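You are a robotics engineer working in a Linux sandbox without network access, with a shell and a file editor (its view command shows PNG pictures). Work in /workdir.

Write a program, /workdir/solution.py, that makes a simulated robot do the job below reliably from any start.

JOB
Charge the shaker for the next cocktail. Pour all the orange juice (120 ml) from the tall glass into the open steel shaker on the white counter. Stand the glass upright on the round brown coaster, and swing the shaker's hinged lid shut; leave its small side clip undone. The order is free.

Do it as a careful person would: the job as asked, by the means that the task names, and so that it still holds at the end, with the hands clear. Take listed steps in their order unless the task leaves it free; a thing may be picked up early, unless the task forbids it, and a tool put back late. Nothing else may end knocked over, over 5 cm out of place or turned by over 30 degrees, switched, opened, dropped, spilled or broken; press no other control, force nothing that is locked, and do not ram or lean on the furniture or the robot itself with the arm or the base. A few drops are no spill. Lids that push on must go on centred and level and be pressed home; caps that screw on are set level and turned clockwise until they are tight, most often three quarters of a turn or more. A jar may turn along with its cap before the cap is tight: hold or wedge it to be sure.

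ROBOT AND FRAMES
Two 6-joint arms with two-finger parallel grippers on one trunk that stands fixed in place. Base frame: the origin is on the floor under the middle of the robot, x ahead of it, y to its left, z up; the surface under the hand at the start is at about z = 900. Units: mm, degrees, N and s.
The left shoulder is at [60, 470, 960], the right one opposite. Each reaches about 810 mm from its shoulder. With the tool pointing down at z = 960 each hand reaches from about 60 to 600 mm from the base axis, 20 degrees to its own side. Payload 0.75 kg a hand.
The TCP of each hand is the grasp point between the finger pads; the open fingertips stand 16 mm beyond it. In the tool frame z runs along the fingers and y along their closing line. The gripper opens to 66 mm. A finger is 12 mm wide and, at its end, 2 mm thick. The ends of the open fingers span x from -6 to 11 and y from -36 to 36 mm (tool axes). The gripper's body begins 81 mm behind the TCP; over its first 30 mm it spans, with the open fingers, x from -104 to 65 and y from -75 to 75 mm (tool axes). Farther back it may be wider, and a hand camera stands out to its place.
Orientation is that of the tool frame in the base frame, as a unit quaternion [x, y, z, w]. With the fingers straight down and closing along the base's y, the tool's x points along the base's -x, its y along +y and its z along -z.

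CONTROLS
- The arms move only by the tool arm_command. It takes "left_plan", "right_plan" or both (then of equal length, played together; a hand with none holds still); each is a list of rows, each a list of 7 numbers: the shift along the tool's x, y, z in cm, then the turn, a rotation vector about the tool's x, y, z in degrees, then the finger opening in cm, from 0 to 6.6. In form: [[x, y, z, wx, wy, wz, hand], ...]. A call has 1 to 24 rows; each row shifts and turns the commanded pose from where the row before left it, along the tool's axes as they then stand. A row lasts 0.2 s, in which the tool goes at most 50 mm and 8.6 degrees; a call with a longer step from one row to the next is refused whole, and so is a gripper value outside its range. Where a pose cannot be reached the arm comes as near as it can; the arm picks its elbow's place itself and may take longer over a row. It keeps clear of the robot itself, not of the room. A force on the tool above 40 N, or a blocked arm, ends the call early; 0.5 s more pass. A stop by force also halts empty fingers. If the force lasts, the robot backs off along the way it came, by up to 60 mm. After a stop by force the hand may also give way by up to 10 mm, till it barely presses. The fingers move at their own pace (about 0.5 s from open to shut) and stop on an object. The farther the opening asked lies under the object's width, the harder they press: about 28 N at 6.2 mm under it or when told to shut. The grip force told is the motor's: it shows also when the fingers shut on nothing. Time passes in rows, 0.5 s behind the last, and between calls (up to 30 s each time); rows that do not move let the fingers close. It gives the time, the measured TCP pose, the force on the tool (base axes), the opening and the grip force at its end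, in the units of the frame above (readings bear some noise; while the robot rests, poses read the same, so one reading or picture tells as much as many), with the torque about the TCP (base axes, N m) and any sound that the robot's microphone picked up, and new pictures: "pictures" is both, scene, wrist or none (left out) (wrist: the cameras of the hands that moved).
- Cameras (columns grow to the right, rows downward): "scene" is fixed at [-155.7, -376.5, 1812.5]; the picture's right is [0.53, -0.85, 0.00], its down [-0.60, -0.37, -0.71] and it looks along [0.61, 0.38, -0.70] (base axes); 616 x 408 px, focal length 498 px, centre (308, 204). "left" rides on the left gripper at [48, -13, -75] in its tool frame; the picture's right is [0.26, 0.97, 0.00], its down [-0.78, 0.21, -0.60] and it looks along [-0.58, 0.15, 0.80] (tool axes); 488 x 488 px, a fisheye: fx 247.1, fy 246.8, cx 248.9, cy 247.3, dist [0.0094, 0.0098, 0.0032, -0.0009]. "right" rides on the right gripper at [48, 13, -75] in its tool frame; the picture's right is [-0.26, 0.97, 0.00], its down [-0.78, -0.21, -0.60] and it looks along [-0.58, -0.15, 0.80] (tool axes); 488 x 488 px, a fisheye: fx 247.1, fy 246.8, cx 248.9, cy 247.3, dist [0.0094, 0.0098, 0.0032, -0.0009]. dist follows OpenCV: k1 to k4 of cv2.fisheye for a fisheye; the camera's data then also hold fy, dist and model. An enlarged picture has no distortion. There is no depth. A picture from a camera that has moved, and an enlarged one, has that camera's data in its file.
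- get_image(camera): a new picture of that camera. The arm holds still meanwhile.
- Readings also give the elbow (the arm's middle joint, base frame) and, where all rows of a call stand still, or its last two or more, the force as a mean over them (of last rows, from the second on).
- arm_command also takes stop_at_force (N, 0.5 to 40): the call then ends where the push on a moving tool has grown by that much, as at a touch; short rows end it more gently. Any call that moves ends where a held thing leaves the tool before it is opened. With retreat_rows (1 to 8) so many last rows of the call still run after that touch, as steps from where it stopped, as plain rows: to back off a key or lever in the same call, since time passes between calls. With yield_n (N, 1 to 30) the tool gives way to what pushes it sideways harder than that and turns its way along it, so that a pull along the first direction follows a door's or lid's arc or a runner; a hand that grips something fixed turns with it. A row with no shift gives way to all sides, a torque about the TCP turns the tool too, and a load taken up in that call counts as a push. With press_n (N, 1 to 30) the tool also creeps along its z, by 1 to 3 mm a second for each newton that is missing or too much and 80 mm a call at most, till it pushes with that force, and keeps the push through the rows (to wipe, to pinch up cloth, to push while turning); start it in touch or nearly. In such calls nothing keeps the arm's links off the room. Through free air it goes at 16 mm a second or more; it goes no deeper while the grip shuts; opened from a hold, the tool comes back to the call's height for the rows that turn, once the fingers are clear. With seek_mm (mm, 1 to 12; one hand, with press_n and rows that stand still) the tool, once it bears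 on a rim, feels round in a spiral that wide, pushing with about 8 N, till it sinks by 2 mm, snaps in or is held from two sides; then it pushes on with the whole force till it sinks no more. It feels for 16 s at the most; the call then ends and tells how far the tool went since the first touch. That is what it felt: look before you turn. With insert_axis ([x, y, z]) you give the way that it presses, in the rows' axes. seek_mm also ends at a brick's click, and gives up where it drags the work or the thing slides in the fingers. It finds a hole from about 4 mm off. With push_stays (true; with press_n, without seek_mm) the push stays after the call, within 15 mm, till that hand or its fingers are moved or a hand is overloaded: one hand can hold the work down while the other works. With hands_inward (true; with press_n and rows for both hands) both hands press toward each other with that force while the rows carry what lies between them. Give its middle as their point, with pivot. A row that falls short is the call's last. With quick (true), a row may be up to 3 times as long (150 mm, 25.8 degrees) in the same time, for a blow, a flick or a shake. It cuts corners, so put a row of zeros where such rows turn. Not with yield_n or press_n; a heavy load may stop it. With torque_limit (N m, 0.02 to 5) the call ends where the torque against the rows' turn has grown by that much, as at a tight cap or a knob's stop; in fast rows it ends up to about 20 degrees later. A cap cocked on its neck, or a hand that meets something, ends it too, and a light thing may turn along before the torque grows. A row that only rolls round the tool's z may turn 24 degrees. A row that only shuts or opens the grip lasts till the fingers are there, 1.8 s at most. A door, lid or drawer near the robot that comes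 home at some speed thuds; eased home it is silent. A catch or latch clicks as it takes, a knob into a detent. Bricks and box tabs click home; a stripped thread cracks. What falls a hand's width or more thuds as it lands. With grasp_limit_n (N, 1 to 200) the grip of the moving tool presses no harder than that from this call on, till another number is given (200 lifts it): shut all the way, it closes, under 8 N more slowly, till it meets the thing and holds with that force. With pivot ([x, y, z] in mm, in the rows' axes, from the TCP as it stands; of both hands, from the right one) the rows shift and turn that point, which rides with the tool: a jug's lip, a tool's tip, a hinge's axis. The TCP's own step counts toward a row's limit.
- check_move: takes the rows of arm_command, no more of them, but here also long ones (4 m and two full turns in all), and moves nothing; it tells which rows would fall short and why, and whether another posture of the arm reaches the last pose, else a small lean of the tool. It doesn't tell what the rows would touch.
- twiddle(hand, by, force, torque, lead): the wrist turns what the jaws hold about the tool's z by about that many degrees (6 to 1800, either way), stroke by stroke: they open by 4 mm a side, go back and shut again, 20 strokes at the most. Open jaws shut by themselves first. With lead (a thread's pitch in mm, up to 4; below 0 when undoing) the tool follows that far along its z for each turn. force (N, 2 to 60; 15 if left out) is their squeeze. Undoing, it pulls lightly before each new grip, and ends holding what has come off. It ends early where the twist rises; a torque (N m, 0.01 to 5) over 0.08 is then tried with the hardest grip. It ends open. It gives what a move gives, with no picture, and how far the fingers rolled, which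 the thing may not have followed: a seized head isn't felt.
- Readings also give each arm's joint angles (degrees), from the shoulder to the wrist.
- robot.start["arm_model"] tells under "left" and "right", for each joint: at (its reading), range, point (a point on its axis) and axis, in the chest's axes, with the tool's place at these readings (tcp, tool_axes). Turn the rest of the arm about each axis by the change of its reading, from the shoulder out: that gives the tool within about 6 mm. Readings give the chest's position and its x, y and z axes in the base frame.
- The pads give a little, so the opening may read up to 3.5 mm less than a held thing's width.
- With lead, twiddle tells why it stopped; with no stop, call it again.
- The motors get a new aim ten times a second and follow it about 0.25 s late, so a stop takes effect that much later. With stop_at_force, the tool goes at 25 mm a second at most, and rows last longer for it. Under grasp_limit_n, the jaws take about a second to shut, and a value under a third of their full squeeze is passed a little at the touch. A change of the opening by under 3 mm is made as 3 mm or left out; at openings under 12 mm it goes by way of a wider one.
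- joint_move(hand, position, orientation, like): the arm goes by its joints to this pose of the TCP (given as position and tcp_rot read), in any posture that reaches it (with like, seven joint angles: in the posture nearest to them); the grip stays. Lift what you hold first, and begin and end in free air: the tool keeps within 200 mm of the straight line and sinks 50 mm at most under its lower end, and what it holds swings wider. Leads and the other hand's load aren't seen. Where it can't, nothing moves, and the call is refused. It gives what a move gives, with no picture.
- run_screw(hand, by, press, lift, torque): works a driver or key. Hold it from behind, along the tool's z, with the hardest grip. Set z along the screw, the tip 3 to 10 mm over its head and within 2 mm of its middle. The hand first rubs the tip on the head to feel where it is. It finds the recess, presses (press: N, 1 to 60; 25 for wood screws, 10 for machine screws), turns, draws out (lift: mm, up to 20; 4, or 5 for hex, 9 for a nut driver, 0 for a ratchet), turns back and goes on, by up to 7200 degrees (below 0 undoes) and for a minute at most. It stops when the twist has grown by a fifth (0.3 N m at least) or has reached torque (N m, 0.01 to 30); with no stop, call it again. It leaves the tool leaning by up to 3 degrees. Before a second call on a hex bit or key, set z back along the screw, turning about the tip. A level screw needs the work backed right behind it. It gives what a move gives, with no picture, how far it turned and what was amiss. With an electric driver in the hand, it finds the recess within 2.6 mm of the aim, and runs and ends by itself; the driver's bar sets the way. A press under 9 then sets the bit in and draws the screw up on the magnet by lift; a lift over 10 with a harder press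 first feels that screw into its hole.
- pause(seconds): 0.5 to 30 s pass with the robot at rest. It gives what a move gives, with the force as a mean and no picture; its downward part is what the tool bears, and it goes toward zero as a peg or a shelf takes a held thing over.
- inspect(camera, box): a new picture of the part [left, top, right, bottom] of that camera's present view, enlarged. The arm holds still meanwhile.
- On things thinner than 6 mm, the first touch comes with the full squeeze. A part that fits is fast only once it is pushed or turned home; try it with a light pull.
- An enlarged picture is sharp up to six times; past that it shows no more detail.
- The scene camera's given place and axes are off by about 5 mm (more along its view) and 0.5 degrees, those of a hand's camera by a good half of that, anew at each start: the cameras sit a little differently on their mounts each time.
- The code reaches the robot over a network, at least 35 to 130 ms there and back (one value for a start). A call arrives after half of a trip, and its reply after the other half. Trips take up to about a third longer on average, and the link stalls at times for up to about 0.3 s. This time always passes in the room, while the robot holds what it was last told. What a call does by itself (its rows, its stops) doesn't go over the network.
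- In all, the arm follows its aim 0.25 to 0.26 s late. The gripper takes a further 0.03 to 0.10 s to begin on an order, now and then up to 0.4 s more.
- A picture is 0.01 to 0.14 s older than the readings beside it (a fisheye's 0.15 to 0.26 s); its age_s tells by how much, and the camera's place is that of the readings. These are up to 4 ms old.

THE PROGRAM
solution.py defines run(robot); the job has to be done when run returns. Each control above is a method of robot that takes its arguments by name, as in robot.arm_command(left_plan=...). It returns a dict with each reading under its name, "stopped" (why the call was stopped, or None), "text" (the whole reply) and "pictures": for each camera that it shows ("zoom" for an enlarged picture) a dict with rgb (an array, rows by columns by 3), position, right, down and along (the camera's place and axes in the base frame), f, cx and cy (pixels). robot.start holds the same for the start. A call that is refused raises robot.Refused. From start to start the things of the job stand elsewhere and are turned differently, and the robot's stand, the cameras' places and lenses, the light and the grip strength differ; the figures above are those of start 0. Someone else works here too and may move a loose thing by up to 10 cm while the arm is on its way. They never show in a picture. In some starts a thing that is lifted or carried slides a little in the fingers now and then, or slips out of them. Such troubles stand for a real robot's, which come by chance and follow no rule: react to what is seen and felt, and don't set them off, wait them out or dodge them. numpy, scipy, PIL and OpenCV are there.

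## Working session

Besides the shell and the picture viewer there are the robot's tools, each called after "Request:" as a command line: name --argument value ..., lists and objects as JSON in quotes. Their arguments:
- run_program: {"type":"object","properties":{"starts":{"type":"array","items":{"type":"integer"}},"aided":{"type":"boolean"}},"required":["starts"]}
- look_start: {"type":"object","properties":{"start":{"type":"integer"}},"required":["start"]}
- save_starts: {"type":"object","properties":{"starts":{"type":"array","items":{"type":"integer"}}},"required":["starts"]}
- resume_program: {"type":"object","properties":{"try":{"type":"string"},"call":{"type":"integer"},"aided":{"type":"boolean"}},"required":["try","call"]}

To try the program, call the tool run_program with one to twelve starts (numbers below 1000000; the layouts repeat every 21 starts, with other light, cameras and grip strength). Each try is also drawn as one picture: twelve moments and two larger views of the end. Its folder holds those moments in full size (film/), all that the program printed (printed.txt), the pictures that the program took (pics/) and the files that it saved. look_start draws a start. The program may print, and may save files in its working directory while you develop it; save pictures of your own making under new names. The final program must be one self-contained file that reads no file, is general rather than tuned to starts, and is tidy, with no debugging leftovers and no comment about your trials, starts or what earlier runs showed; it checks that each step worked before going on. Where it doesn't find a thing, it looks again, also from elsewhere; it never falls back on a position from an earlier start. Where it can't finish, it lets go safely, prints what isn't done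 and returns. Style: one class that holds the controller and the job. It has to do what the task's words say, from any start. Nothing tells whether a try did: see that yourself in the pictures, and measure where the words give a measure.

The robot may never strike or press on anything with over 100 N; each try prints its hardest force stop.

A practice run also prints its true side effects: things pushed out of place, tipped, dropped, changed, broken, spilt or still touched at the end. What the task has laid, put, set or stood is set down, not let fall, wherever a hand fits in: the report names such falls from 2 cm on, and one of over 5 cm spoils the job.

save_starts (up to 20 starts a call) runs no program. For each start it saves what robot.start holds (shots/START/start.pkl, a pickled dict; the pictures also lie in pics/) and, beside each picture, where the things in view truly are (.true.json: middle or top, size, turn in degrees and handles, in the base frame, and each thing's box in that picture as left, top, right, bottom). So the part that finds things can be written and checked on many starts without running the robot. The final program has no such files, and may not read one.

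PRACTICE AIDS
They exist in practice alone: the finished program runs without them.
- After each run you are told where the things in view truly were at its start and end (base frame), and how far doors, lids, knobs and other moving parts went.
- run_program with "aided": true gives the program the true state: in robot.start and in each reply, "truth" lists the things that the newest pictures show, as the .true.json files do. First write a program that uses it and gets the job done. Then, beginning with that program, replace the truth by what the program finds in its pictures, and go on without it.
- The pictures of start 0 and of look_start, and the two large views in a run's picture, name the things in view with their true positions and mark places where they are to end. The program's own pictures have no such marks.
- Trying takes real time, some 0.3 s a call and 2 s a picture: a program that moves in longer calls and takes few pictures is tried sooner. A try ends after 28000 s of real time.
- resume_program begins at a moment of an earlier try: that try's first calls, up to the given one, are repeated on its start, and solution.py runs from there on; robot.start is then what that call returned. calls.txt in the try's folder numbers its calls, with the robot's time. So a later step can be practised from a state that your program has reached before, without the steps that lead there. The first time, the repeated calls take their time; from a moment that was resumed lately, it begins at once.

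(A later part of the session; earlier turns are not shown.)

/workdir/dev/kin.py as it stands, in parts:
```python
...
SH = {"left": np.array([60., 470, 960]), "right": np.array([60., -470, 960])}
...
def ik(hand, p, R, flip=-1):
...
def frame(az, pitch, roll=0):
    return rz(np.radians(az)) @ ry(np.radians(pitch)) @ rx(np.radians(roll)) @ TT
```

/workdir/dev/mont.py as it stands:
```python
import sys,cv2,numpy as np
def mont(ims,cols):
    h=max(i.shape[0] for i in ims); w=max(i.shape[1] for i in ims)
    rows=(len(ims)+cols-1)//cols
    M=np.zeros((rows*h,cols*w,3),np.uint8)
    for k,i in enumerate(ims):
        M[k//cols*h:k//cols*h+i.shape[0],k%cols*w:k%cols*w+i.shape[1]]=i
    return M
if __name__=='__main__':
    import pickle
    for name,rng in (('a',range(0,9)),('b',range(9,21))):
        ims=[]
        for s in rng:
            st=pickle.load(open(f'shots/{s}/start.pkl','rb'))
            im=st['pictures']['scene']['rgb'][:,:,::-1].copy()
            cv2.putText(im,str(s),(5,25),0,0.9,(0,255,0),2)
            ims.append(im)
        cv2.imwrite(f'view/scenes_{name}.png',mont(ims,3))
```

View /workdir/view/z.png

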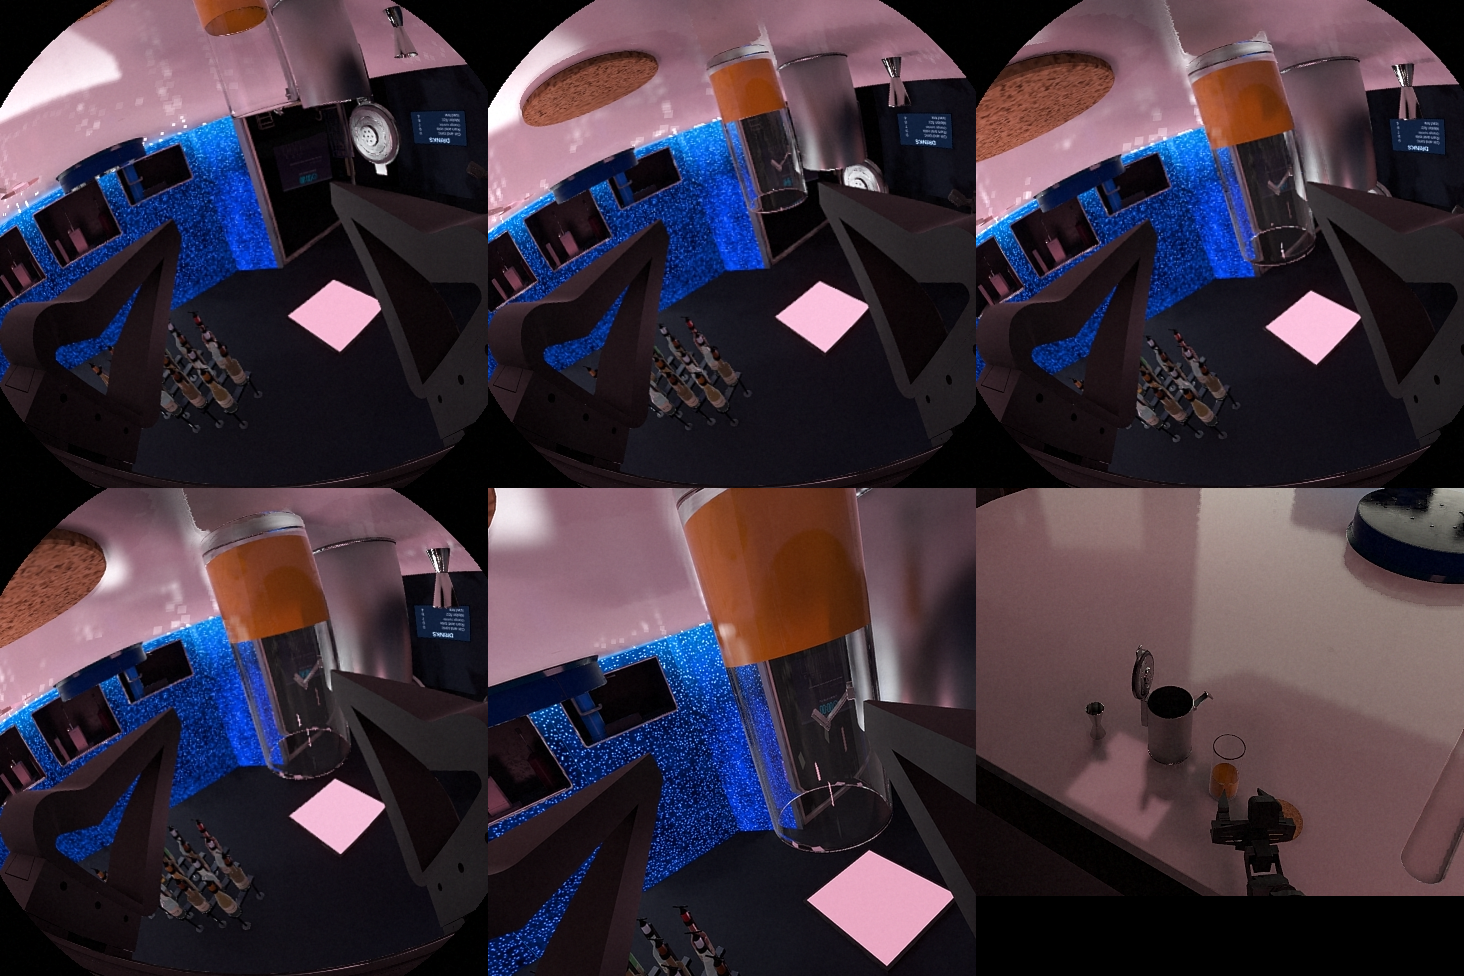

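```bash
cd /workdir && cat > dev/vis.py <<'E'
import numpy as np, cv2, json
def loadpic(path):
    c=json.load(open(path.replace('.png','.json')))
    c={k:(np.array(v) if isinstance(v,list) else v) for k,v in c.items()}
    c['rgb']=cv2.imread(path)[:,:,::-1].copy()
    return c
def project(c,P):
    d=np.asarray(P,float)-c['position']
    x,y,z=d@c['right'],d@c['down'],d@c['along']
    if c.get('model')=='fisheye':
        r=np.hypot(x,y); t=np.arctan2(r,z); k=c['dist']; t2=t*t
        s=t*(1+t2*(k[0]+t2*(k[1]+t2*(k[2]+t2*k[3]))))/np.maximum(r,1e-9)
        return np.stack([c['cx']+c['f']*x*s,c['cy']+c['fy']*y*s],-1)
    return np.stack([c['cx']+c['f']*x/z,c['cy']+c['f']*y/z],-1)
def rectify(c,along,up,f,w,h):
    along=np.array(along,float); along/=np.linalg.norm(along)
    right=np.cross(along,up); right/=np.linalg.norm(right); down=np.cross(along,right)
    u,v=np.meshgrid(np.arange(w)-w/2,np.arange(h)-h/2)
    P=c['position']+100*(along+u[...,None]/f*right+v[...,None]/f*down)
    m=project(c,P).astype(np.float32)
    return dict(position=c['position'],right=right,down=down,along=along,f=f,cx=w/2,cy=h/2,rgb=cv2.remap(c['rgb'],m[...,0],m[...,1],cv2.INTER_CUBIC))
def circle(c,r,n=60):
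    a=np.linspace(0,2*np.pi,n)
    return np.array(c)+r*np.stack([np.cos(a),np.sin(a),0*a],-1)
def draw(im,c,P,col=(0,255,0),dots=True):
    for u in project(c,P):
        if np.all(np.abs(u)<1e4): cv2.circle(im,(int(round(u[0]*8)),int(round(u[1]*8))),6,col,-1,cv2.LINE_AA,3)
def gam(rgb,g=0.7): return (255*(rgb[:,:,::-1]/255.)**g).astype(np.uint8).copy()
E
python3 - <<'E'
import sys,pickle; sys.path.insert(0,'dev')
from vis import *; from mont import mont; from kin import *
log=pickle.load(open('runs/005_start0/log.pkl','rb'))
ims=[]
for tag,r,p,R in log:
    if 'right' in r.get('pictures',{}):
        c=r['pictures']['right']
        Rm=Rot.from_quat(r['right_tcp_rot']).as_matrix(); pm=np.array(r['right_position'])
        al=Rm[:,2].copy(); al[2]=0
        v=rectify(c,al,[0,0,1],330,600,560)
        im=gam(v['rgb'])
        for z in (900,1050): draw(im,v,circle([460,-163,z],31))
        draw(im,v,circle([452,-294,906],50)); draw(im,v,circle([450,168,988],21,20))
        draw(im,v,circle([502,-3,1050],46));draw(im,v,circle([502,-3,900],48))
        draw(im,v,[pm+Rm@[x,y,16] for x in(-6,0,11) for y in(-33,33)],(0,0,255))
        ims.append(im)
cv2.imwrite('view/z.png',mont([ims[1],ims[4],ims[5]],3))
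E
```

```text
(no output)
```

View /workdir/view/z.png

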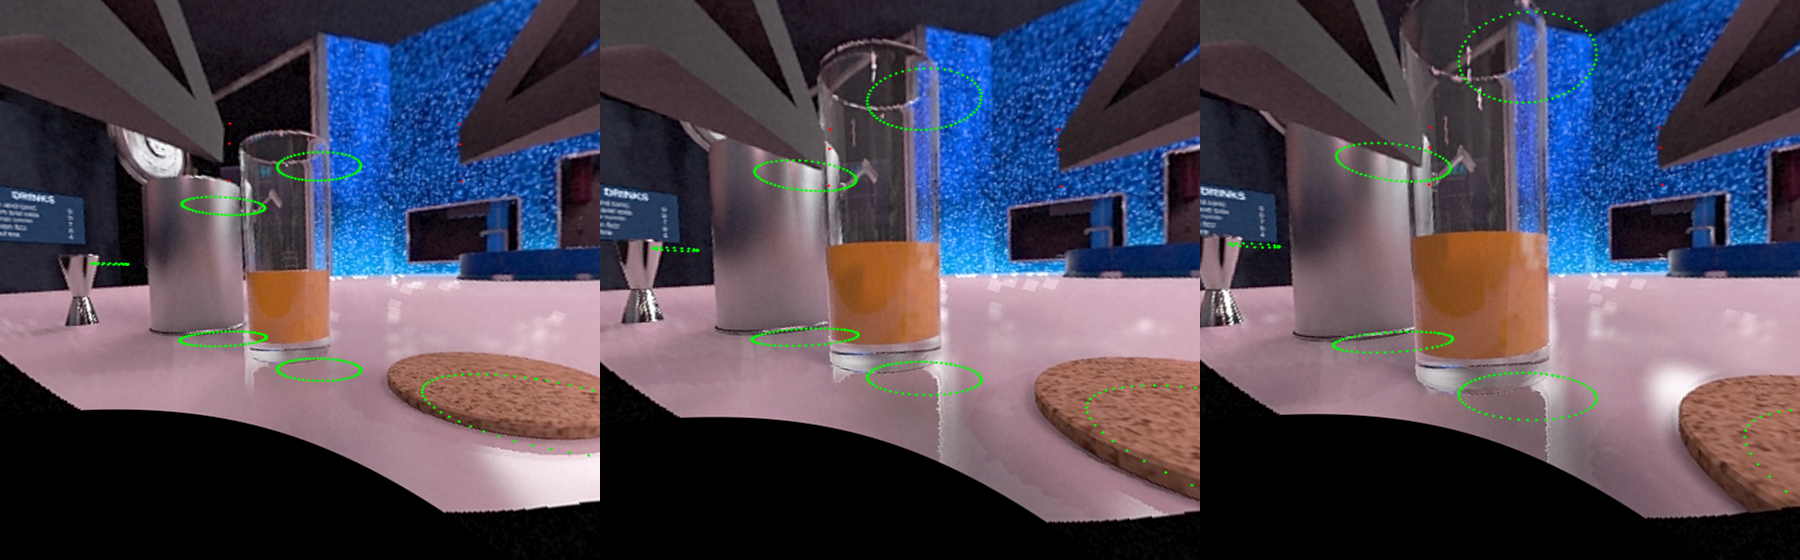

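```bash
cd /workdir && cat dev/kin.py > solution.py; cat >> solution.py <<'E'
import pickle
def run(robot):
    rng=np.random.default_rng(int(abs(robot.start["pictures"]["scene"]["position"][0])*10))
    cam = robot.start["pictures"]["scene"]
    T={t["name"]:t for t in robot.start["truth"]}
    out={"start":robot.start,"zoom":{},"views":[]}
    for name,dz,half in (("tall glass",0,115),("left steel shaker",55,185),("coaster",0,80),("spirit measure",0,80)):
        if name not in T: continue
        d = np.array(T[name]["centre"]) + [0,0,dz] - cam["position"]
        z = d @ cam["along"]
        cx, cy = cam["cx"] + cam["f"] * (d @ cam["right"]) / z, cam["cy"] + cam["f"] * (d @ cam["down"]) / z
        h = max(cam["f"] * half / z, 34)
        try:
            r = robot.inspect(camera="scene", box=[max(0,int(cx-h)), max(0,int(cy-h)), min(616,int(cx+h)), min(408,int(cy+h))])
            out["zoom"][name]=r["pictures"]["zoom"]
        except robot.Refused as e: print(e)
    pickle.dump(out,open("data.pkl","wb"))
E
```

```text
(no output)
```

Request:
run_program --starts '[1,2,3,4,5,11,13,17]' --aided true

```text
start 1: the program ran to its end; ended at 0 s after 4 calls; force stops 0; side effects: none; picture: runs/006_start1/film.png
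truly, at the start (base frame, mm): tall glass middle [375.0, 77.0, 975.0], turned 72.0 degrees; left steel shaker middle [501.0, 122.0, 982.0], turned -164.0 degrees; coaster middle [558.0, -136.0, 903.0], turned -168.0 degrees; left steel shaker lid middle [516.0, 67.0, 1115.0], turned to 95.0 degrees (shut 0.0, open 105.0); spirit measure middle [450.0, 400.0, 944.0], turned -90.0 degrees; left steel shaker clip middle [438.0, 171.0, 1039.0], turned to 50.0 degrees (shut 0.0, open 50.0)
truly, at the end (base frame, mm): tall glass middle [375.0, 77.0, 975.0], turned 72.0 degrees; left steel shaker middle [501.0, 122.0, 982.0], turned -164.0 degrees; coaster middle [558.0, -136.0, 903.0], turned -168.0 degrees; left steel shaker lid middle [516.0, 67.0, 1115.0], turned to 95.0 degrees (shut 0.0, open 105.0); spirit measure middle [450.0, 400.0, 944.0], turned -90.0 degrees; left steel shaker clip middle [438.0, 171.0, 1039.0], turned to 50.0 degrees (shut 0.0, open 50.0)
truly, parts that move: left steel shaker lid turns from 0 (shut) to 105 (open) degrees: 95 at the start, 95 to 95 on the way, 95 at the end; left steel shaker clip turns from 0 (shut) to 50 (open) degrees: 50 at the start, 50 to 50 on the way, 50 at the end
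470 is not a number from 0 to 408

start 2: the program ran to its end; ended at 0 s after 4 calls; force stops 0; side effects: none; picture: runs/006_start2/film.png
truly, at the start (base frame, mm): tall glass middle [383.0, -288.0, 975.0], turned 50.0 degrees; left steel shaker middle [349.0, 24.0, 982.0], turned 46.0 degrees; coaster middle [559.0, -337.0, 903.0], turned -58.0 degrees; left steel shaker lid middle [309.0, 64.0, 1115.0], turned to 95.0 degrees (shut 0.0, open 105.0); spirit measure middle [450.0, 236.0, 944.0], turned -90.0 degrees
truly, at the end (base frame, mm): tall glass middle [383.0, -288.0, 975.0], turned 50.0 degrees; left steel shaker middle [349.0, 24.0, 982.0], turned 46.0 degrees; coaster middle [559.0, -337.0, 903.0], turned -58.0 degrees; left steel shaker lid middle [309.0, 64.0, 1115.0], turned to 95.0 degrees (shut 0.0, open 105.0); spirit measure middle [450.0, 236.0, 944.0], turned -90.0 degrees
truly, parts that move: left steel shaker lid turns from 0 (shut) to 105 (open) degrees: 95 at the start, 95 to 95 on the way, 95 at the end

start 3: the program ran to its end; ended at 1 s after 4 calls; force stops 0; side effects: none; picture: runs/006_start3/film.png
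truly, at the start (base frame, mm): tall glass middle [357.0, -114.0, 975.0], turned 1.0 degrees; left steel shaker middle [516.0, 50.0, 982.0], turned 145.0 degrees; coaster middle [581.0, -225.0, 903.0], turned 54.0 degrees; left steel shaker lid middle [483.0, 5.0, 1115.0], turned to 95.0 degrees (shut 0.0, open 105.0); spirit measure middle [404.0, 200.0, 944.0], turned -90.0 degrees; left steel shaker clip middle [515.0, 130.0, 1039.0], turned to 50.0 degrees (shut 0.0, open 50.0)
truly, at the end (base frame, mm): tall glass middle [357.0, -114.0, 975.0], turned 1.0 degrees; left steel shaker middle [516.0, 50.0, 982.0], turned 145.0 degrees; coaster middle [581.0, -225.0, 903.0], turned 54.0 degrees; left steel shaker lid middle [483.0, 5.0, 1115.0], turned to 95.0 degrees (shut 0.0, open 105.0); spirit measure middle [404.0, 200.0, 944.0], turned -90.0 degrees; left steel shaker clip middle [515.0, 130.0, 1039.0], turned to 50.0 degrees (shut 0.0, open 50.0)
truly, parts that move: left steel shaker lid turns from 0 (shut) to 105 (open) degrees: 95 at the start, 95 to 95 on the way, 95 at the end; left steel shaker clip turns from 0 (shut) to 50 (open) degrees: 50 at the start, 50 to 50 on the way, 50 at the end

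start 4: the program ran to its end; ended at 0 s after 4 calls; force stops 0; side effects: none; picture: runs/006_start4/film.png
truly, at the start (base frame, mm): tall glass middle [474.0, -72.0, 975.0], turned -108.0 degrees; left steel shaker middle [598.0, 224.0, 982.0], turned -93.0 degrees; coaster middle [613.0, -137.0, 903.0], turned -170.0 degrees; left steel shaker lid middle [654.0, 221.0, 1115.0], turned to 95.0 degrees (shut 0.0, open 105.0); spirit measure middle [500.0, 347.0, 944.0], turned -90.0 degrees; left steel shaker clip middle [531.0, 181.0, 1039.0], turned to 50.0 degrees (shut 0.0, open 50.0)
truly, at the end (base frame, mm): tall glass middle [474.0, -72.0, 975.0], turned -108.0 degrees; left steel shaker middle [598.0, 224.0, 982.0], turned -93.0 degrees; coaster middle [613.0, -137.0, 903.0], turned -170.0 degrees; left steel shaker lid middle [654.0, 221.0, 1115.0], turned to 95.0 degrees (shut 0.0, open 105.0); spirit measure middle [500.0, 347.0, 944.0], turned -90.0 degrees; left steel shaker clip middle [531.0, 181.0, 1039.0], turned to 50.0 degrees (shut 0.0, open 50.0)
truly, parts that move: left steel shaker lid turns from 0 (shut) to 105 (open) degrees: 95 at the start, 95 to 95 on the way, 95 at the end; left steel shaker clip turns from 0 (shut) to 50 (open) degrees: 50 at the start, 50 to 50 on the way, 50 at the end

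start 5: the program ran to its end; ended at 0 s after 4 calls; force stops 0; side effects: none; picture: runs/006_start5/film.png
truly, at the start (base frame, mm): tall glass middle [513.0, -53.0, 975.0], turned 66.0 degrees; left steel shaker middle [380.0, 123.0, 982.0], turned 176.0 degrees; coaster middle [579.0, -179.0, 903.0], turned 18.0 degrees; left steel shaker lid middle [376.0, 67.0, 1115.0], turned to 95.0 degrees (shut 0.0, open 105.0); spirit measure middle [450.0, 393.0, 944.0], turned -90.0 degrees; left steel shaker clip middle [338.0, 191.0, 1039.0], turned to 50.0 degrees (shut 0.0, open 50.0)
truly, at the end (base frame, mm): tall glass middle [513.0, -53.0, 975.0], turned 66.0 degrees; left steel shaker middle [380.0, 123.0, 982.0], turned 176.0 degrees; coaster middle [579.0, -179.0, 903.0], turned 18.0 degrees; left steel shaker lid middle [376.0, 67.0, 1115.0], turned to 95.0 degrees (shut 0.0, open 105.0); spirit measure middle [450.0, 393.0, 944.0], turned -90.0 degrees; left steel shaker clip middle [338.0, 191.0, 1039.0], turned to 50.0 degrees (shut 0.0, open 50.0)
truly, parts that move: left steel shaker lid turns from 0 (shut) to 105 (open) degrees: 95 at the start, 95 to 95 on the way, 95 at the end; left steel shaker clip turns from 0 (shut) to 50 (open) degrees: 50 at the start, 50 to 50 on the way, 50 at the end

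start 11: the program ran to its end; ended at 0 s after 4 calls; force stops 0; side effects: none; picture: runs/006_start11/film.png
truly, at the start (base frame, mm): tall glass middle [560.0, -107.0, 975.0], turned 35.0 degrees; left steel shaker middle [354.0, 50.0, 982.0], turned -132.0 degrees; coaster middle [502.0, -296.0, 903.0], turned -56.0 degrees; left steel shaker lid middle [396.0, 13.0, 1115.0], turned to 95.0 degrees (shut 0.0, open 105.0); spirit measure middle [450.0, 240.0, 944.0], turned -90.0 degrees; left steel shaker clip middle [275.0, 59.0, 1039.0], turned to 50.0 degrees (shut 0.0, open 50.0)
truly, at the end (base frame, mm): tall glass middle [560.0, -107.0, 975.0], turned 35.0 degrees; left steel shaker middle [354.0, 50.0, 982.0], turned -132.0 degrees; coaster middle [502.0, -296.0, 903.0], turned -56.0 degrees; left steel shaker lid middle [396.0, 13.0, 1115.0], turned to 95.0 degrees (shut 0.0, open 105.0); spirit measure middle [450.0, 240.0, 944.0], turned -90.0 degrees; left steel shaker clip middle [275.0, 59.0, 1039.0], turned to 50.0 degrees (shut 0.0, open 50.0)
truly, parts that move: left steel shaker lid turns from 0 (shut) to 105 (open) degrees: 95 at the start, 95 to 95 on the way, 95 at the end; left steel shaker clip turns from 0 (shut) to 50 (open) degrees: 50 at the start, 50 to 50 on the way, 50 at the end

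start 13: the program ran to its end; ended at 1 s after 4 calls; force stops 0; side effects: none; picture: runs/006_start13/film.png
truly, at the start (base frame, mm): tall glass middle [586.0, -156.0, 975.0], turned 72.0 degrees; left steel shaker middle [549.0, 34.0, 982.0], turned 60.0 degrees; coaster middle [409.0, -288.0, 903.0], turned -33.0 degrees; left steel shaker lid middle [500.0, 62.0, 1115.0], turned to 95.0 degrees (shut 0.0, open 105.0); spirit measure middle [450.0, 251.0, 944.0], turned -90.0 degrees
truly, at the end (base frame, mm): tall glass middle [586.0, -156.0, 975.0], turned 72.0 degrees; left steel shaker middle [549.0, 34.0, 982.0], turned 60.0 degrees; coaster middle [409.0, -288.0, 903.0], turned -33.0 degrees; left steel shaker lid middle [500.0, 62.0, 1115.0], turned to 95.0 degrees (shut 0.0, open 105.0); spirit measure middle [450.0, 251.0, 944.0], turned -90.0 degrees
truly, parts that move: left steel shaker lid turns from 0 (shut) to 105 (open) degrees: 95 at the start, 95 to 95 on the way, 95 at the end

start 17: the program ran to its end; ended at 0 s after 4 calls; force stops 0; side effects: none; picture: runs/006_start17/film.png
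truly, at the start (base frame, mm): tall glass middle [308.0, -136.0, 975.0], turned -177.0 degrees; left steel shaker middle [401.0, -1.0, 982.0], turned -123.0 degrees; coaster middle [455.0, -437.0, 903.0], turned -149.0 degrees; left steel shaker lid middle [448.0, -32.0, 1115.0], turned to 95.0 degrees (shut 0.0, open 105.0); spirit measure middle [353.0, 200.0, 944.0], turned -90.0 degrees
truly, at the end (base frame, mm): tall glass middle [308.0, -136.0, 975.0], turned -177.0 degrees; left steel shaker middle [401.0, -1.0, 982.0], turned -123.0 degrees; coaster middle [455.0, -437.0, 903.0], turned -149.0 degrees; left steel shaker lid middle [448.0, -32.0, 1115.0], turned to 95.0 degrees (shut 0.0, open 105.0); spirit measure middle [353.0, 200.0, 944.0], turned -90.0 degrees
truly, parts that move: left steel shaker lid turns from 0 (shut) to 105 (open) degrees: 95 at the start, 95 to 95 on the way, 95 at the end
```

```bash
cd /workdir && python3 - <<'E'
import sys,pickle; sys.path.insert(0,'dev')
from vis import *; from mont import mont
ims=[]
for s in (1,2,3,4,5,11,13,17):
    d=pickle.load(open(f'runs/006_start{s}/data.pkl','rb'))
    c=d['zoom']['left steel shaker']
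    im=gam(c['rgb'],0.65)
    im=cv2.resize(im[:,168:448],None,fx=1.6,fy=1.6,interpolation=cv2.INTER_CUBIC)
    ims.append(im)
cv2.imwrite('view/z.png',mont(ims,4))
E
```

```text
(no output)
```

View /workdir/view/z.png

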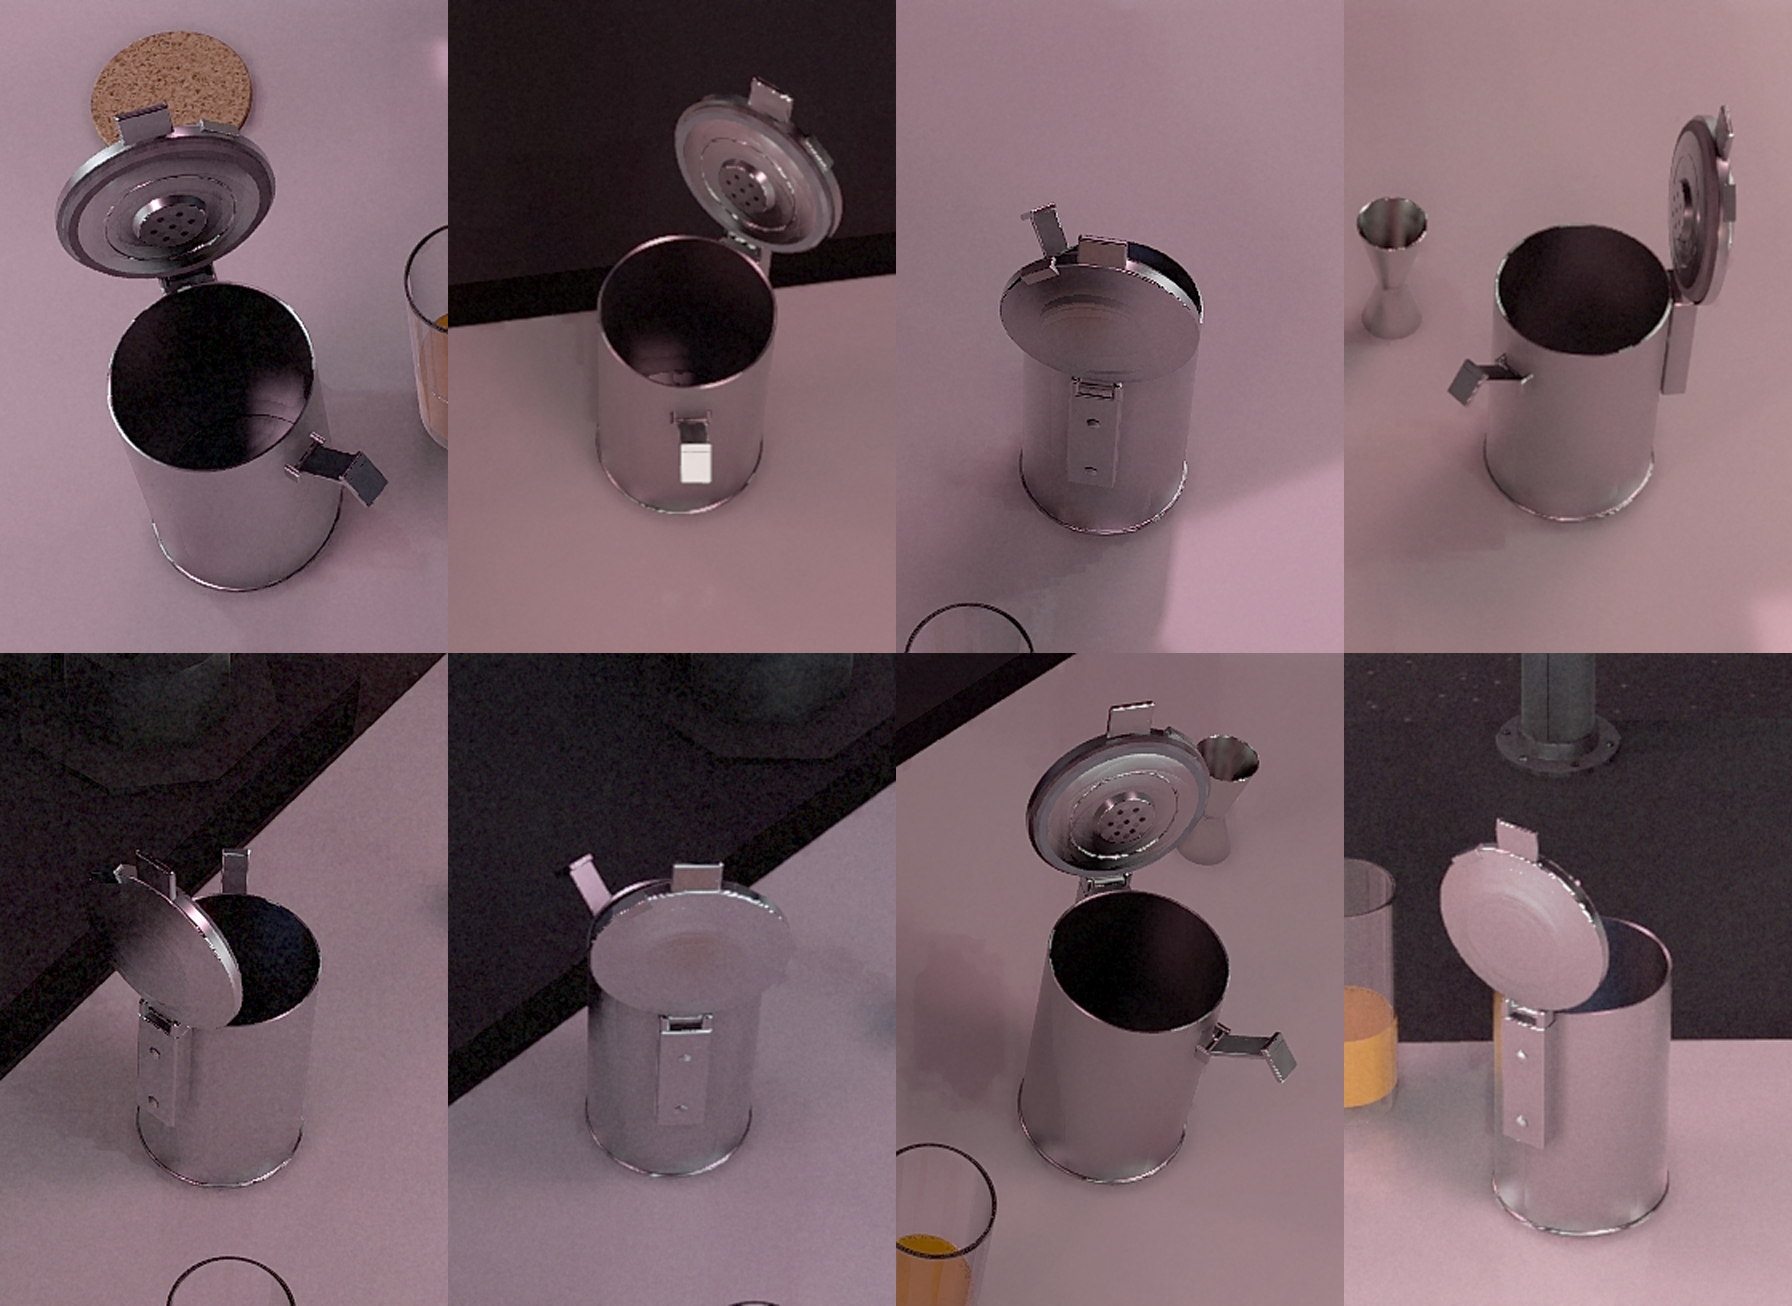

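```bash
cd /workdir && cat > dev/fitmodel.py <<'E'
import sys,pickle; sys.path.insert(0,'dev')
from vis import *; from mont import mont
from scipy.optimize import minimize
from scipy.ndimage import map_coordinates
def field(rgb,s1=0.8,s2=1.0,eps=0.012):
    im=cv2.GaussianBlur(np.log(rgb.astype(np.float32)+25),(0,0),s1)
    gx=cv2.Sobel(im,cv2.CV_32F,1,0)/8; gy=cv2.Sobel(im,cv2.CV_32F,0,1)/8
    J=cv2.GaussianBlur(np.dstack([(gx*gx-gy*gy).mean(2),(2*gx*gy).mean(2),(gx*gx+gy*gy).mean(2)]),(0,0),s2)
    return J[...,:2]/(J[...,2:]+eps**2)**0.75*eps**-0.5
def ring(r,z,n=48):
    a=np.arange(n)*2*np.pi/n
    return np.stack([r*np.cos(a),r*np.sin(a),z+0*a],-1),np.stack([-np.sin(a),np.cos(a),0*a],-1)
def poly(pts,step=6):
    P=[];T=[]
    for a,b in zip(pts[:-1],pts[1:]):
        a=np.array(a,float);b=np.array(b,float);n=max(2,int(round(np.linalg.norm(b-a)/step)))
        P.append(a+(b-a)*((np.arange(n)+.5)/n)[:,None]);T.append(np.tile((b-a)/np.linalg.norm(b-a),(n,1)))
    return np.vstack(P),np.vstack(T)
def rz(a): c, s = np.cos(a), np.sin(a); return np.array([[c,-s,0],[s,c,0],[0,0,1]])
def rx(a): c, s = np.cos(a), np.sin(a); return np.array([[1,0,0],[0,c,-s],[0,s,c]])
M0=dict(rr=49.5,rz=150,br=52.5,bz=2,sr=50,lr=53,lz0=152,lz1=160,tw=13,t0=54,t1=72,tz=159,pw=14,py=64,pz0=78,pz1=150,ir=30,iz=156,cr0=55,cz0=125,cr1=85,cz1=150,cr2=100,cz2=137,cw=9)
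def model(m,eye):
    parts={}
    parts['rim']=ring(m['rr'],m['rz']); parts['base']=ring(m['br'],m['bz'])
    a=np.arctan2(eye[1],eye[0]); b=np.arccos(m['sr']/np.hypot(*eye[:2]))
    for k,s in (('s1',1),('s2',-1)):
        x,y=m['sr']*np.cos(a+s*b),m['sr']*np.sin(a+s*b); parts[k]=poly([[x,y,8],[x,y,146]],7)
    H=np.array([0,56.6,158]); R=rx(-np.radians(95))
    def lid(pt): return (pt[0]-H)@R.T+H, pt[1]@R.T
    parts['l0']=lid(ring(m['lr'],m['lz0'])); parts['l1']=lid(ring(m['lr'],m['lz1'])); parts['li']=lid(ring(m['ir'],m['iz'],24))
    w=m['tw']; parts['tab']=lid(poly([[-w,-m['t0'],m['tz']],[-w,-m['t1'],m['tz']],[w,-m['t1'],m['tz']],[w,-m['t0'],m['tz']]],5))
    w=m['pw']; parts['plate']=poly([[-w,m['py'],m['pz1']],[-w,m['py'],m['pz0']],[w,m['py'],m['pz0']],[w,m['py'],m['pz1']]])
    w=m['cw']; c=poly([[m['cr0'],-w,m['cz0']],[m['cr1'],-w,m['cz1']],[m['cr2'],-w,m['cz2']],[m['cr2'],w,m['cz2']],[m['cr1'],w,m['cz1']],[m['cr0'],w,m['cz0']]],5)
    Rc=rz(np.radians(-52)); parts['clip']=(c[0]@Rc.T,c[1]@Rc.T)
    P=np.vstack([p[0] for p in parts.values()]); T=np.vstack([p[1] for p in parts.values()])
    D=eye-P
    A=(D[:,:2]**2).sum(1); B=(P[:,:2]*D[:,:2]).sum(1); C=(P[:,:2]**2).sum(1)-47**2
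    disc=B*B-A*C; t=(-B+np.sqrt(np.maximum(disc,0)))/A; t0=(-B-np.sqrt(np.maximum(disc,0)))/A
    hid=(disc>0)&(t>0)&(np.minimum(P[:,2]+t*D[:,2],P[:,2]+t0*D[:,2])<147)
    Pl=(P-H)@R+H; Dl=D@R
    t=(158-Pl[:,2])/Dl[:,2]; X=Pl+t[:,None]*Dl
    hid|=(t>0)&(np.hypot(X[:,0],X[:,1])<51.5)
    return P,T,~hid
def score(c,F,P,T,shift):
    u=project(c,P); t=project(c,P+T)-u; a=2*np.arctan2(t[:,1],t[:,0]); u=u+shift
    return -(map_coordinates(F[...,0],u.T[::-1],order=1)*np.cos(a)+map_coordinates(F[...,1],u.T[::-1],order=1)*np.sin(a))
if __name__=='__main__':
    D=[]
    for s in (1,2,3,4,5,11,13,17):
        d=pickle.load(open(f'runs/006_start{s}/data.pkl','rb'))
        T={t['name']:t for t in d['start']['truth']}; sh=T['left steel shaker']; R=rz(np.radians(sh['yaw']))
        o=np.array([*sh['centre'][:2],900])+R@[0,-5,0]; c=d['zoom']['left steel shaker']
        D.append(dict(c=c,F=field(c['rgb']),R=R,o=o,eye=R.T@(c['position']-o),sh=np.zeros(2)))
    m=dict(M0)
    def tot(d,m,sh=None):
        P,T,v=model(m,d['eye']); return score(d['c'],d['F'],P[v]@d['R'].T+d['o'],T[v]@d['R'].T,d['sh'] if sh is None else sh).sum()
    for d in D:
        P,T,v=model(m,d['eye']); P=P[v]@d['R'].T+d['o']; T=T[v]@d['R'].T
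        g=[(x,y) for x in range(-24,25,2) for y in range(-24,25,2)]
        d['sh']=np.array(max(g,key=lambda s:score(d['c'],d['F'],P,T,np.array(s)).sum()),float)
    for it in range(4):
        for d in D: d['sh']=minimize(lambda s:-tot(d,m,s),d['sh'],method='Nelder-Mead',options=dict(initial_simplex=d['sh']+[[0,0],[1,0],[0,1]],xatol=.1,fatol=.1)).x
        for k in m:
            st=[1.5,1,.5,.5][it]*(2 if k[0] in 'cp' else 1)
            m[k]=max([m[k]+st*j for j in (-3,-2,-1,0,1,2,3)],key=lambda v:sum(tot(d,{**m,k:v})/model({**m,k:v},d['eye'])[2].sum() for d in D))
    print(m); print([d['sh'].round(1).tolist() for d in D])
    ims=[]
    for d in D:
        c=dict(d['c']); k=1.6
        im=cv2.resize(gam(c['rgb'],.65)[:,168:448],None,fx=k,fy=k,interpolation=cv2.INTER_CUBIC)
        c['f']*=k; c['cx']=(c['cx']+d['sh'][0]-168+.5)*k-.5; c['cy']=(c['cy']+d['sh'][1]+.5)*k-.5
        P,T,v=model(m,d['eye']); draw(im,c,P[v]@d['R'].T+d['o']); ims.append(im[20:620])
    cv2.imwrite('view/z.png',mont([ims[i] for i in (0,2,3,7)],4))
E
time python3 dev/fitmodel.py
```

```text
{'rr': 48.5, 'rz': 152.0, 'br': 50.0, 'bz': -3.5, 'sr': 39.5, 'lr': 49.0, 'lz0': 152.5, 'lz1': 152.5, 'tw': 11.5, 't0': 54.0, 't1': 66.0, 'tz': 158.5, 'pw': 10.0, 'py': 54.0, 'pz0': 82.0, 'pz1': 133.0, 'ir': 32.5, 'iz': 148.0, 'cr0': 55.0, 'cz0': 122.0, 'cr1': 81.0, 'cz1': 144.0, 'cr2': 97.0, 'cz2': 137.0, 'cw': -8.0}
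[[-6.9, -0.6], [10.7, -6.1], [-6.3, 0.7], [9.9, -15.5], [-1.9, -0.1], [1.9, -4.0], [4.7, -9.7], [2.7, 4.0]]/workdir/dev/fitmodel.py:17: RuntimeWarning: invalid value encountered in divide
  P.append(a+(b-a)*((np.arange(n)+.5)/n)[:,None]);T.append(np.tile((b-a)/np.linalg.norm(b-a),(n,1)))

real	0m8.047s
user	0m8.043s
sys	0m0.123s
```

View /workdir/view/z.png

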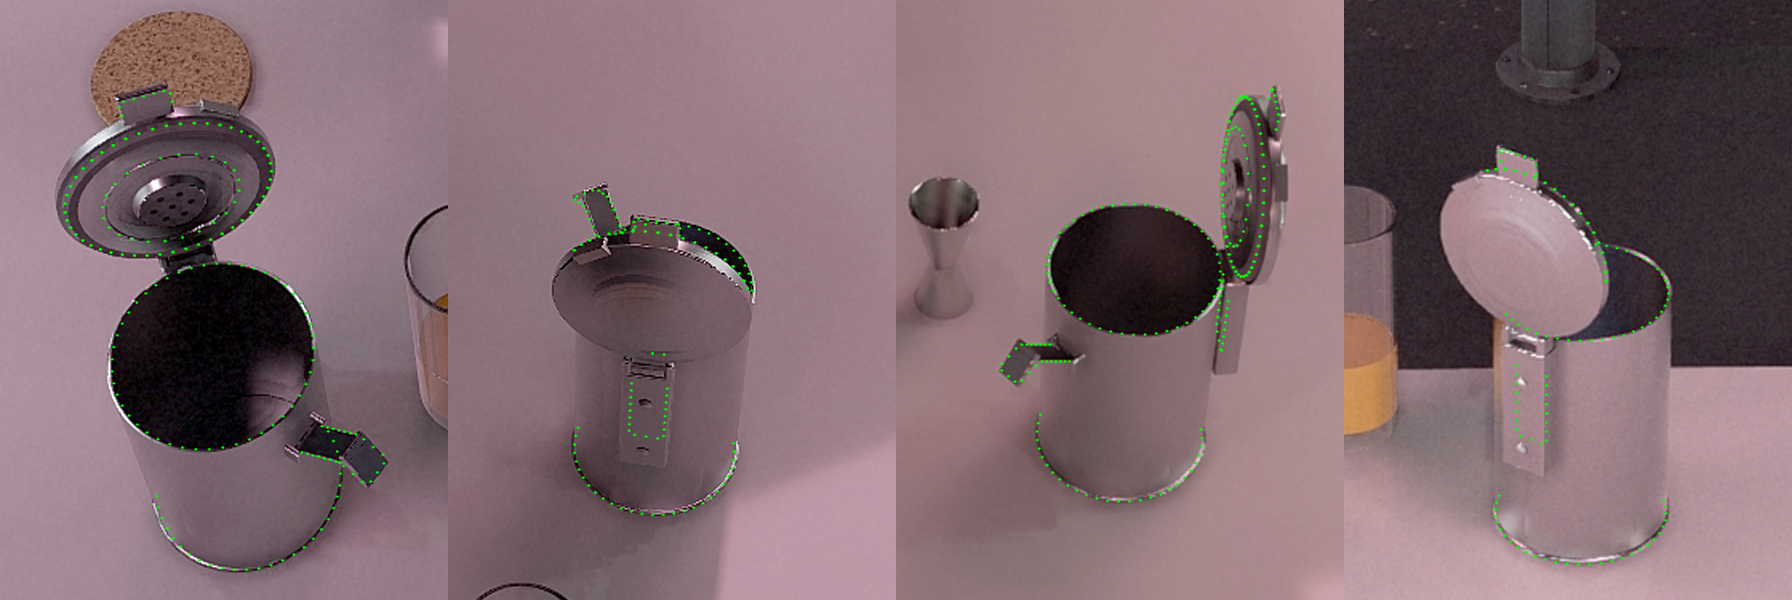

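```bash
cd /workdir && python3 - <<'E'
import re
s=open('dev/fitmodel.py').read()
s=s.replace("return J[...,:2]/(J[...,2:]+eps**2)**0.75*eps**-0.5","return J[...,:2]/(J[...,2:]+eps**2)")
s=s.replace("n=max(2,int(round(np.linalg.norm(b-a)/step)))","n=20 if step==7 else 6")
s=s.replace("P,T,v=model(m,d['eye']); return score","P,T,v=model(m,d['eye']); v=d.get('v',v); return score")
s=s.replace("        for k in m:\n","        for d in D: d['v']=model(m,d['eye'])[2]\n        for k in m:\n            if k in ('bz','cz0','cr0','t0','pz1'): continue\n")
s=s.replace("/model({**m,k:v},d['eye'])[2].sum()","")
s=s.replace("[1.5,1,.5,.5][it]","[1,.5,.5,.25][it]").replace("rz=150,br=52.5","rz=154,br=51").replace("lz0=152,lz1=160","lz0=156,lz1=164").replace("tz=159","tz=162").replace("iz=156","iz=152").replace("t=(158-Pl","t=(160-Pl").replace("<51.5","<50")
open('dev/fitmodel.py','w').write(s)
E
time python3 dev/fitmodel.py
```

```text
{'rr': 48.5, 'rz': 154.0, 'br': 53.5, 'bz': 2, 'sr': 49.75, 'lr': 51.75, 'lz0': 155.0, 'lz1': 161.0, 'tw': 11.5, 't0': 54, 't1': 67.75, 'tz': 159.25, 'pw': 13.0, 'py': 63.0, 'pz0': 69.5, 'pz1': 150, 'ir': 29.5, 'iz': 148.0, 'cr0': 55, 'cz0': 125, 'cr1': 88.0, 'cz1': 152.5, 'cr2': 99.0, 'cz2': 139.5, 'cw': 9.0}
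[[-6.8, 0.7], [9.9, -5.4], [-6.9, 1.8], [10.2, -13.0], [-2.1, 2.0], [1.7, -7.0], [3.5, -5.8], [3.0, 6.1]]
real	0m3.370s
user	0m3.403s
sys	0m0.121s
```

View /workdir/view/z.png

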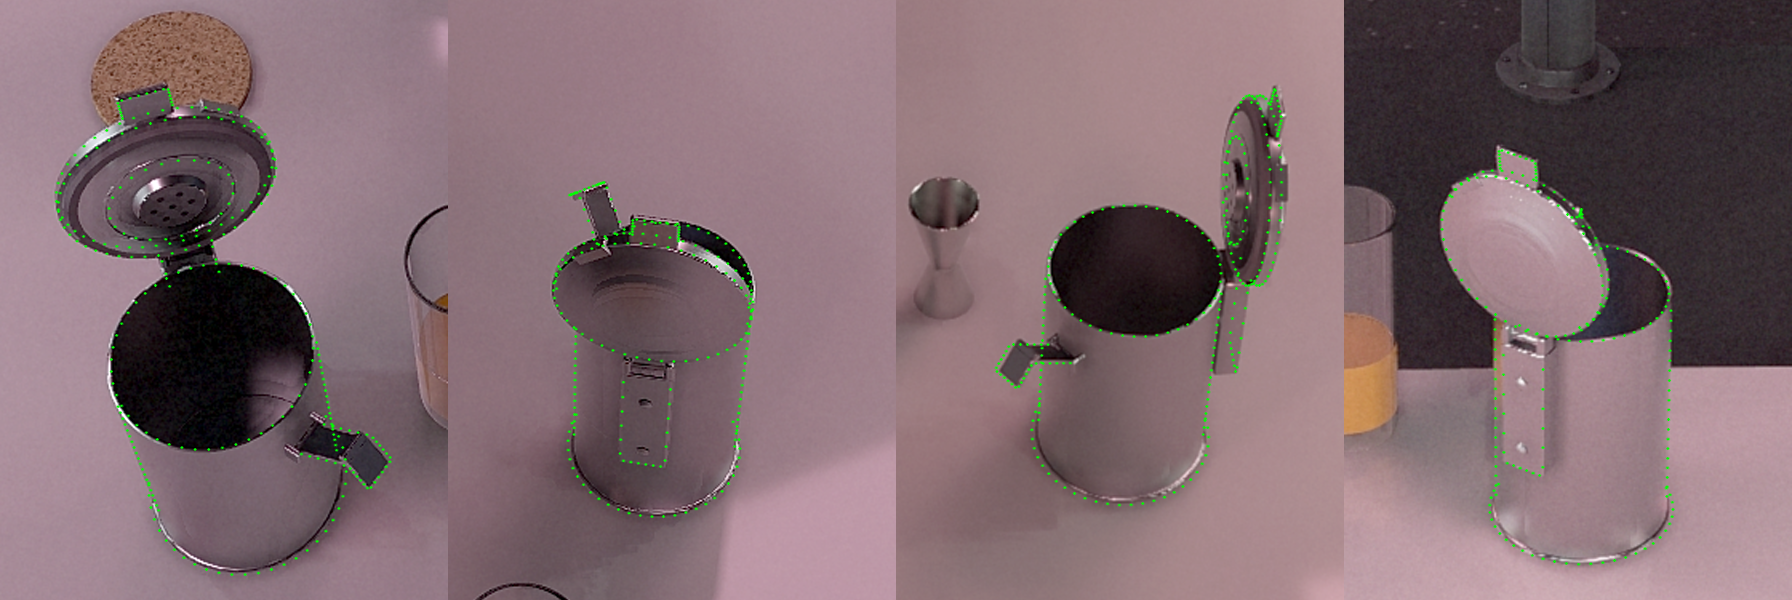

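```bash
cd /workdir
cat dev/kin.py > solution.py; cat >> solution.py <<'E'
import pickle
def run(robot):
    rng=np.random.default_rng(1)
    T={t["name"]:t for t in robot.start["truth"]}
    g=np.array(T["tall glass"]["centre"]); s=np.array(T["left steel shaker"]["centre"])
    out={"start":robot.start,"views":[]}
    def jm(h,p,R,flip,pic=True):
        q=ik(h,p,R,flip)
        try: r=robot.joint_move(hand=h,position=p.tolist(),orientation=Rot.from_matrix(R).as_quat().tolist(),like=q.tolist())
        except robot.Refused as e: print(e); return
        if pic:
            robot.pause(seconds=0.5)
            r=robot.arm_command(**{h+"_plan":[[0,0,0,0,0,0,6.6]]},pictures="wrist")
            out["views"].append((h,r))
    h="right"; S=SH[h]
    azs=np.degrees(np.arctan2(s[1]-S[1], s[0]-S[0])); azg=np.degrees(np.arctan2(g[1]-S[1], g[0]-S[0]))
    def pol(az,r,z): return np.array([S[0]+r*np.cos(np.radians(az)),S[1]+r*np.sin(np.radians(az)),z])
    rg=np.hypot(*(g-S)[:2]); rs=np.hypot(*(s-S)[:2])
    jm(h,pol(azg,rg-150,1150),frame(azg,5),-1,False)
    jm(h,pol(azg,rg-150,1020),frame(azg,5),-1)
    jm(h,pol(azg+8,rg-130,1020),frame(azg+8,5),-1)
    jm(h,pol(azg-5,rg-130,1020),frame(azg-15,5),-1)
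    jm(h,pol(azg,rg-150,1020),frame(azg+15,5),-1)
    jm(h,pol(azg,rg-150,1200),frame(azg,5),-1,False)
    for roll in (0,45,90,125): jm(h,pol(azs+12,rs-170,1200),frame(azs+12,10,roll),-1)
    for roll in (125,90): jm(h,pol(azs-5,rs-170,1200),frame(azs-5,10,roll),-1)
    for roll in (0,-45,-90,-125): jm(h,pol(azs-15,rs-170,1200),frame(azs-15,10,roll),-1)
    jm(h,pol(azs,rs-200,1300),frame(azs,40,0),1,False)
    for da,dr,pit,roll,dz in ((0,-200,70,0,0),(-15,-150,90,0,0),(10,-150,80,-40,0),(-15,-120,80,40,0),(0,-130,70,0,0),(-10,-250,60,0,-40)):
        jm(h,pol(azs+da,rs+dr,1260+dz),frame(azs+da,pit,roll),1)
    jm(h,np.array([300,-470,1200.]),frame(0,90),1,False)
    h="left"; S=SH[h]
    azs=np.degrees(np.arctan2(s[1]-S[1], s[0]-S[0])); rs=np.hypot(*(s-S)[:2])
    for da,dr,pit,roll,dz in ((0,-200,70,0,0),(-15,-150,90,0,0),(10,-150,80,-40,0),(-15,-120,80,40,0),(0,-130,70,0,0),(10,-250,60,0,-40)):
        jm(h,pol(azs+da,rs+dr,1260+dz),frame(azs+da,pit,roll),1)
    for roll in (0,90,-90): jm(h,pol(azs,rs-200,1200),frame(azs,10,roll),-1)
    pickle.dump(out,open("data.pkl","wb"))
E
```

```text
(no output)
```

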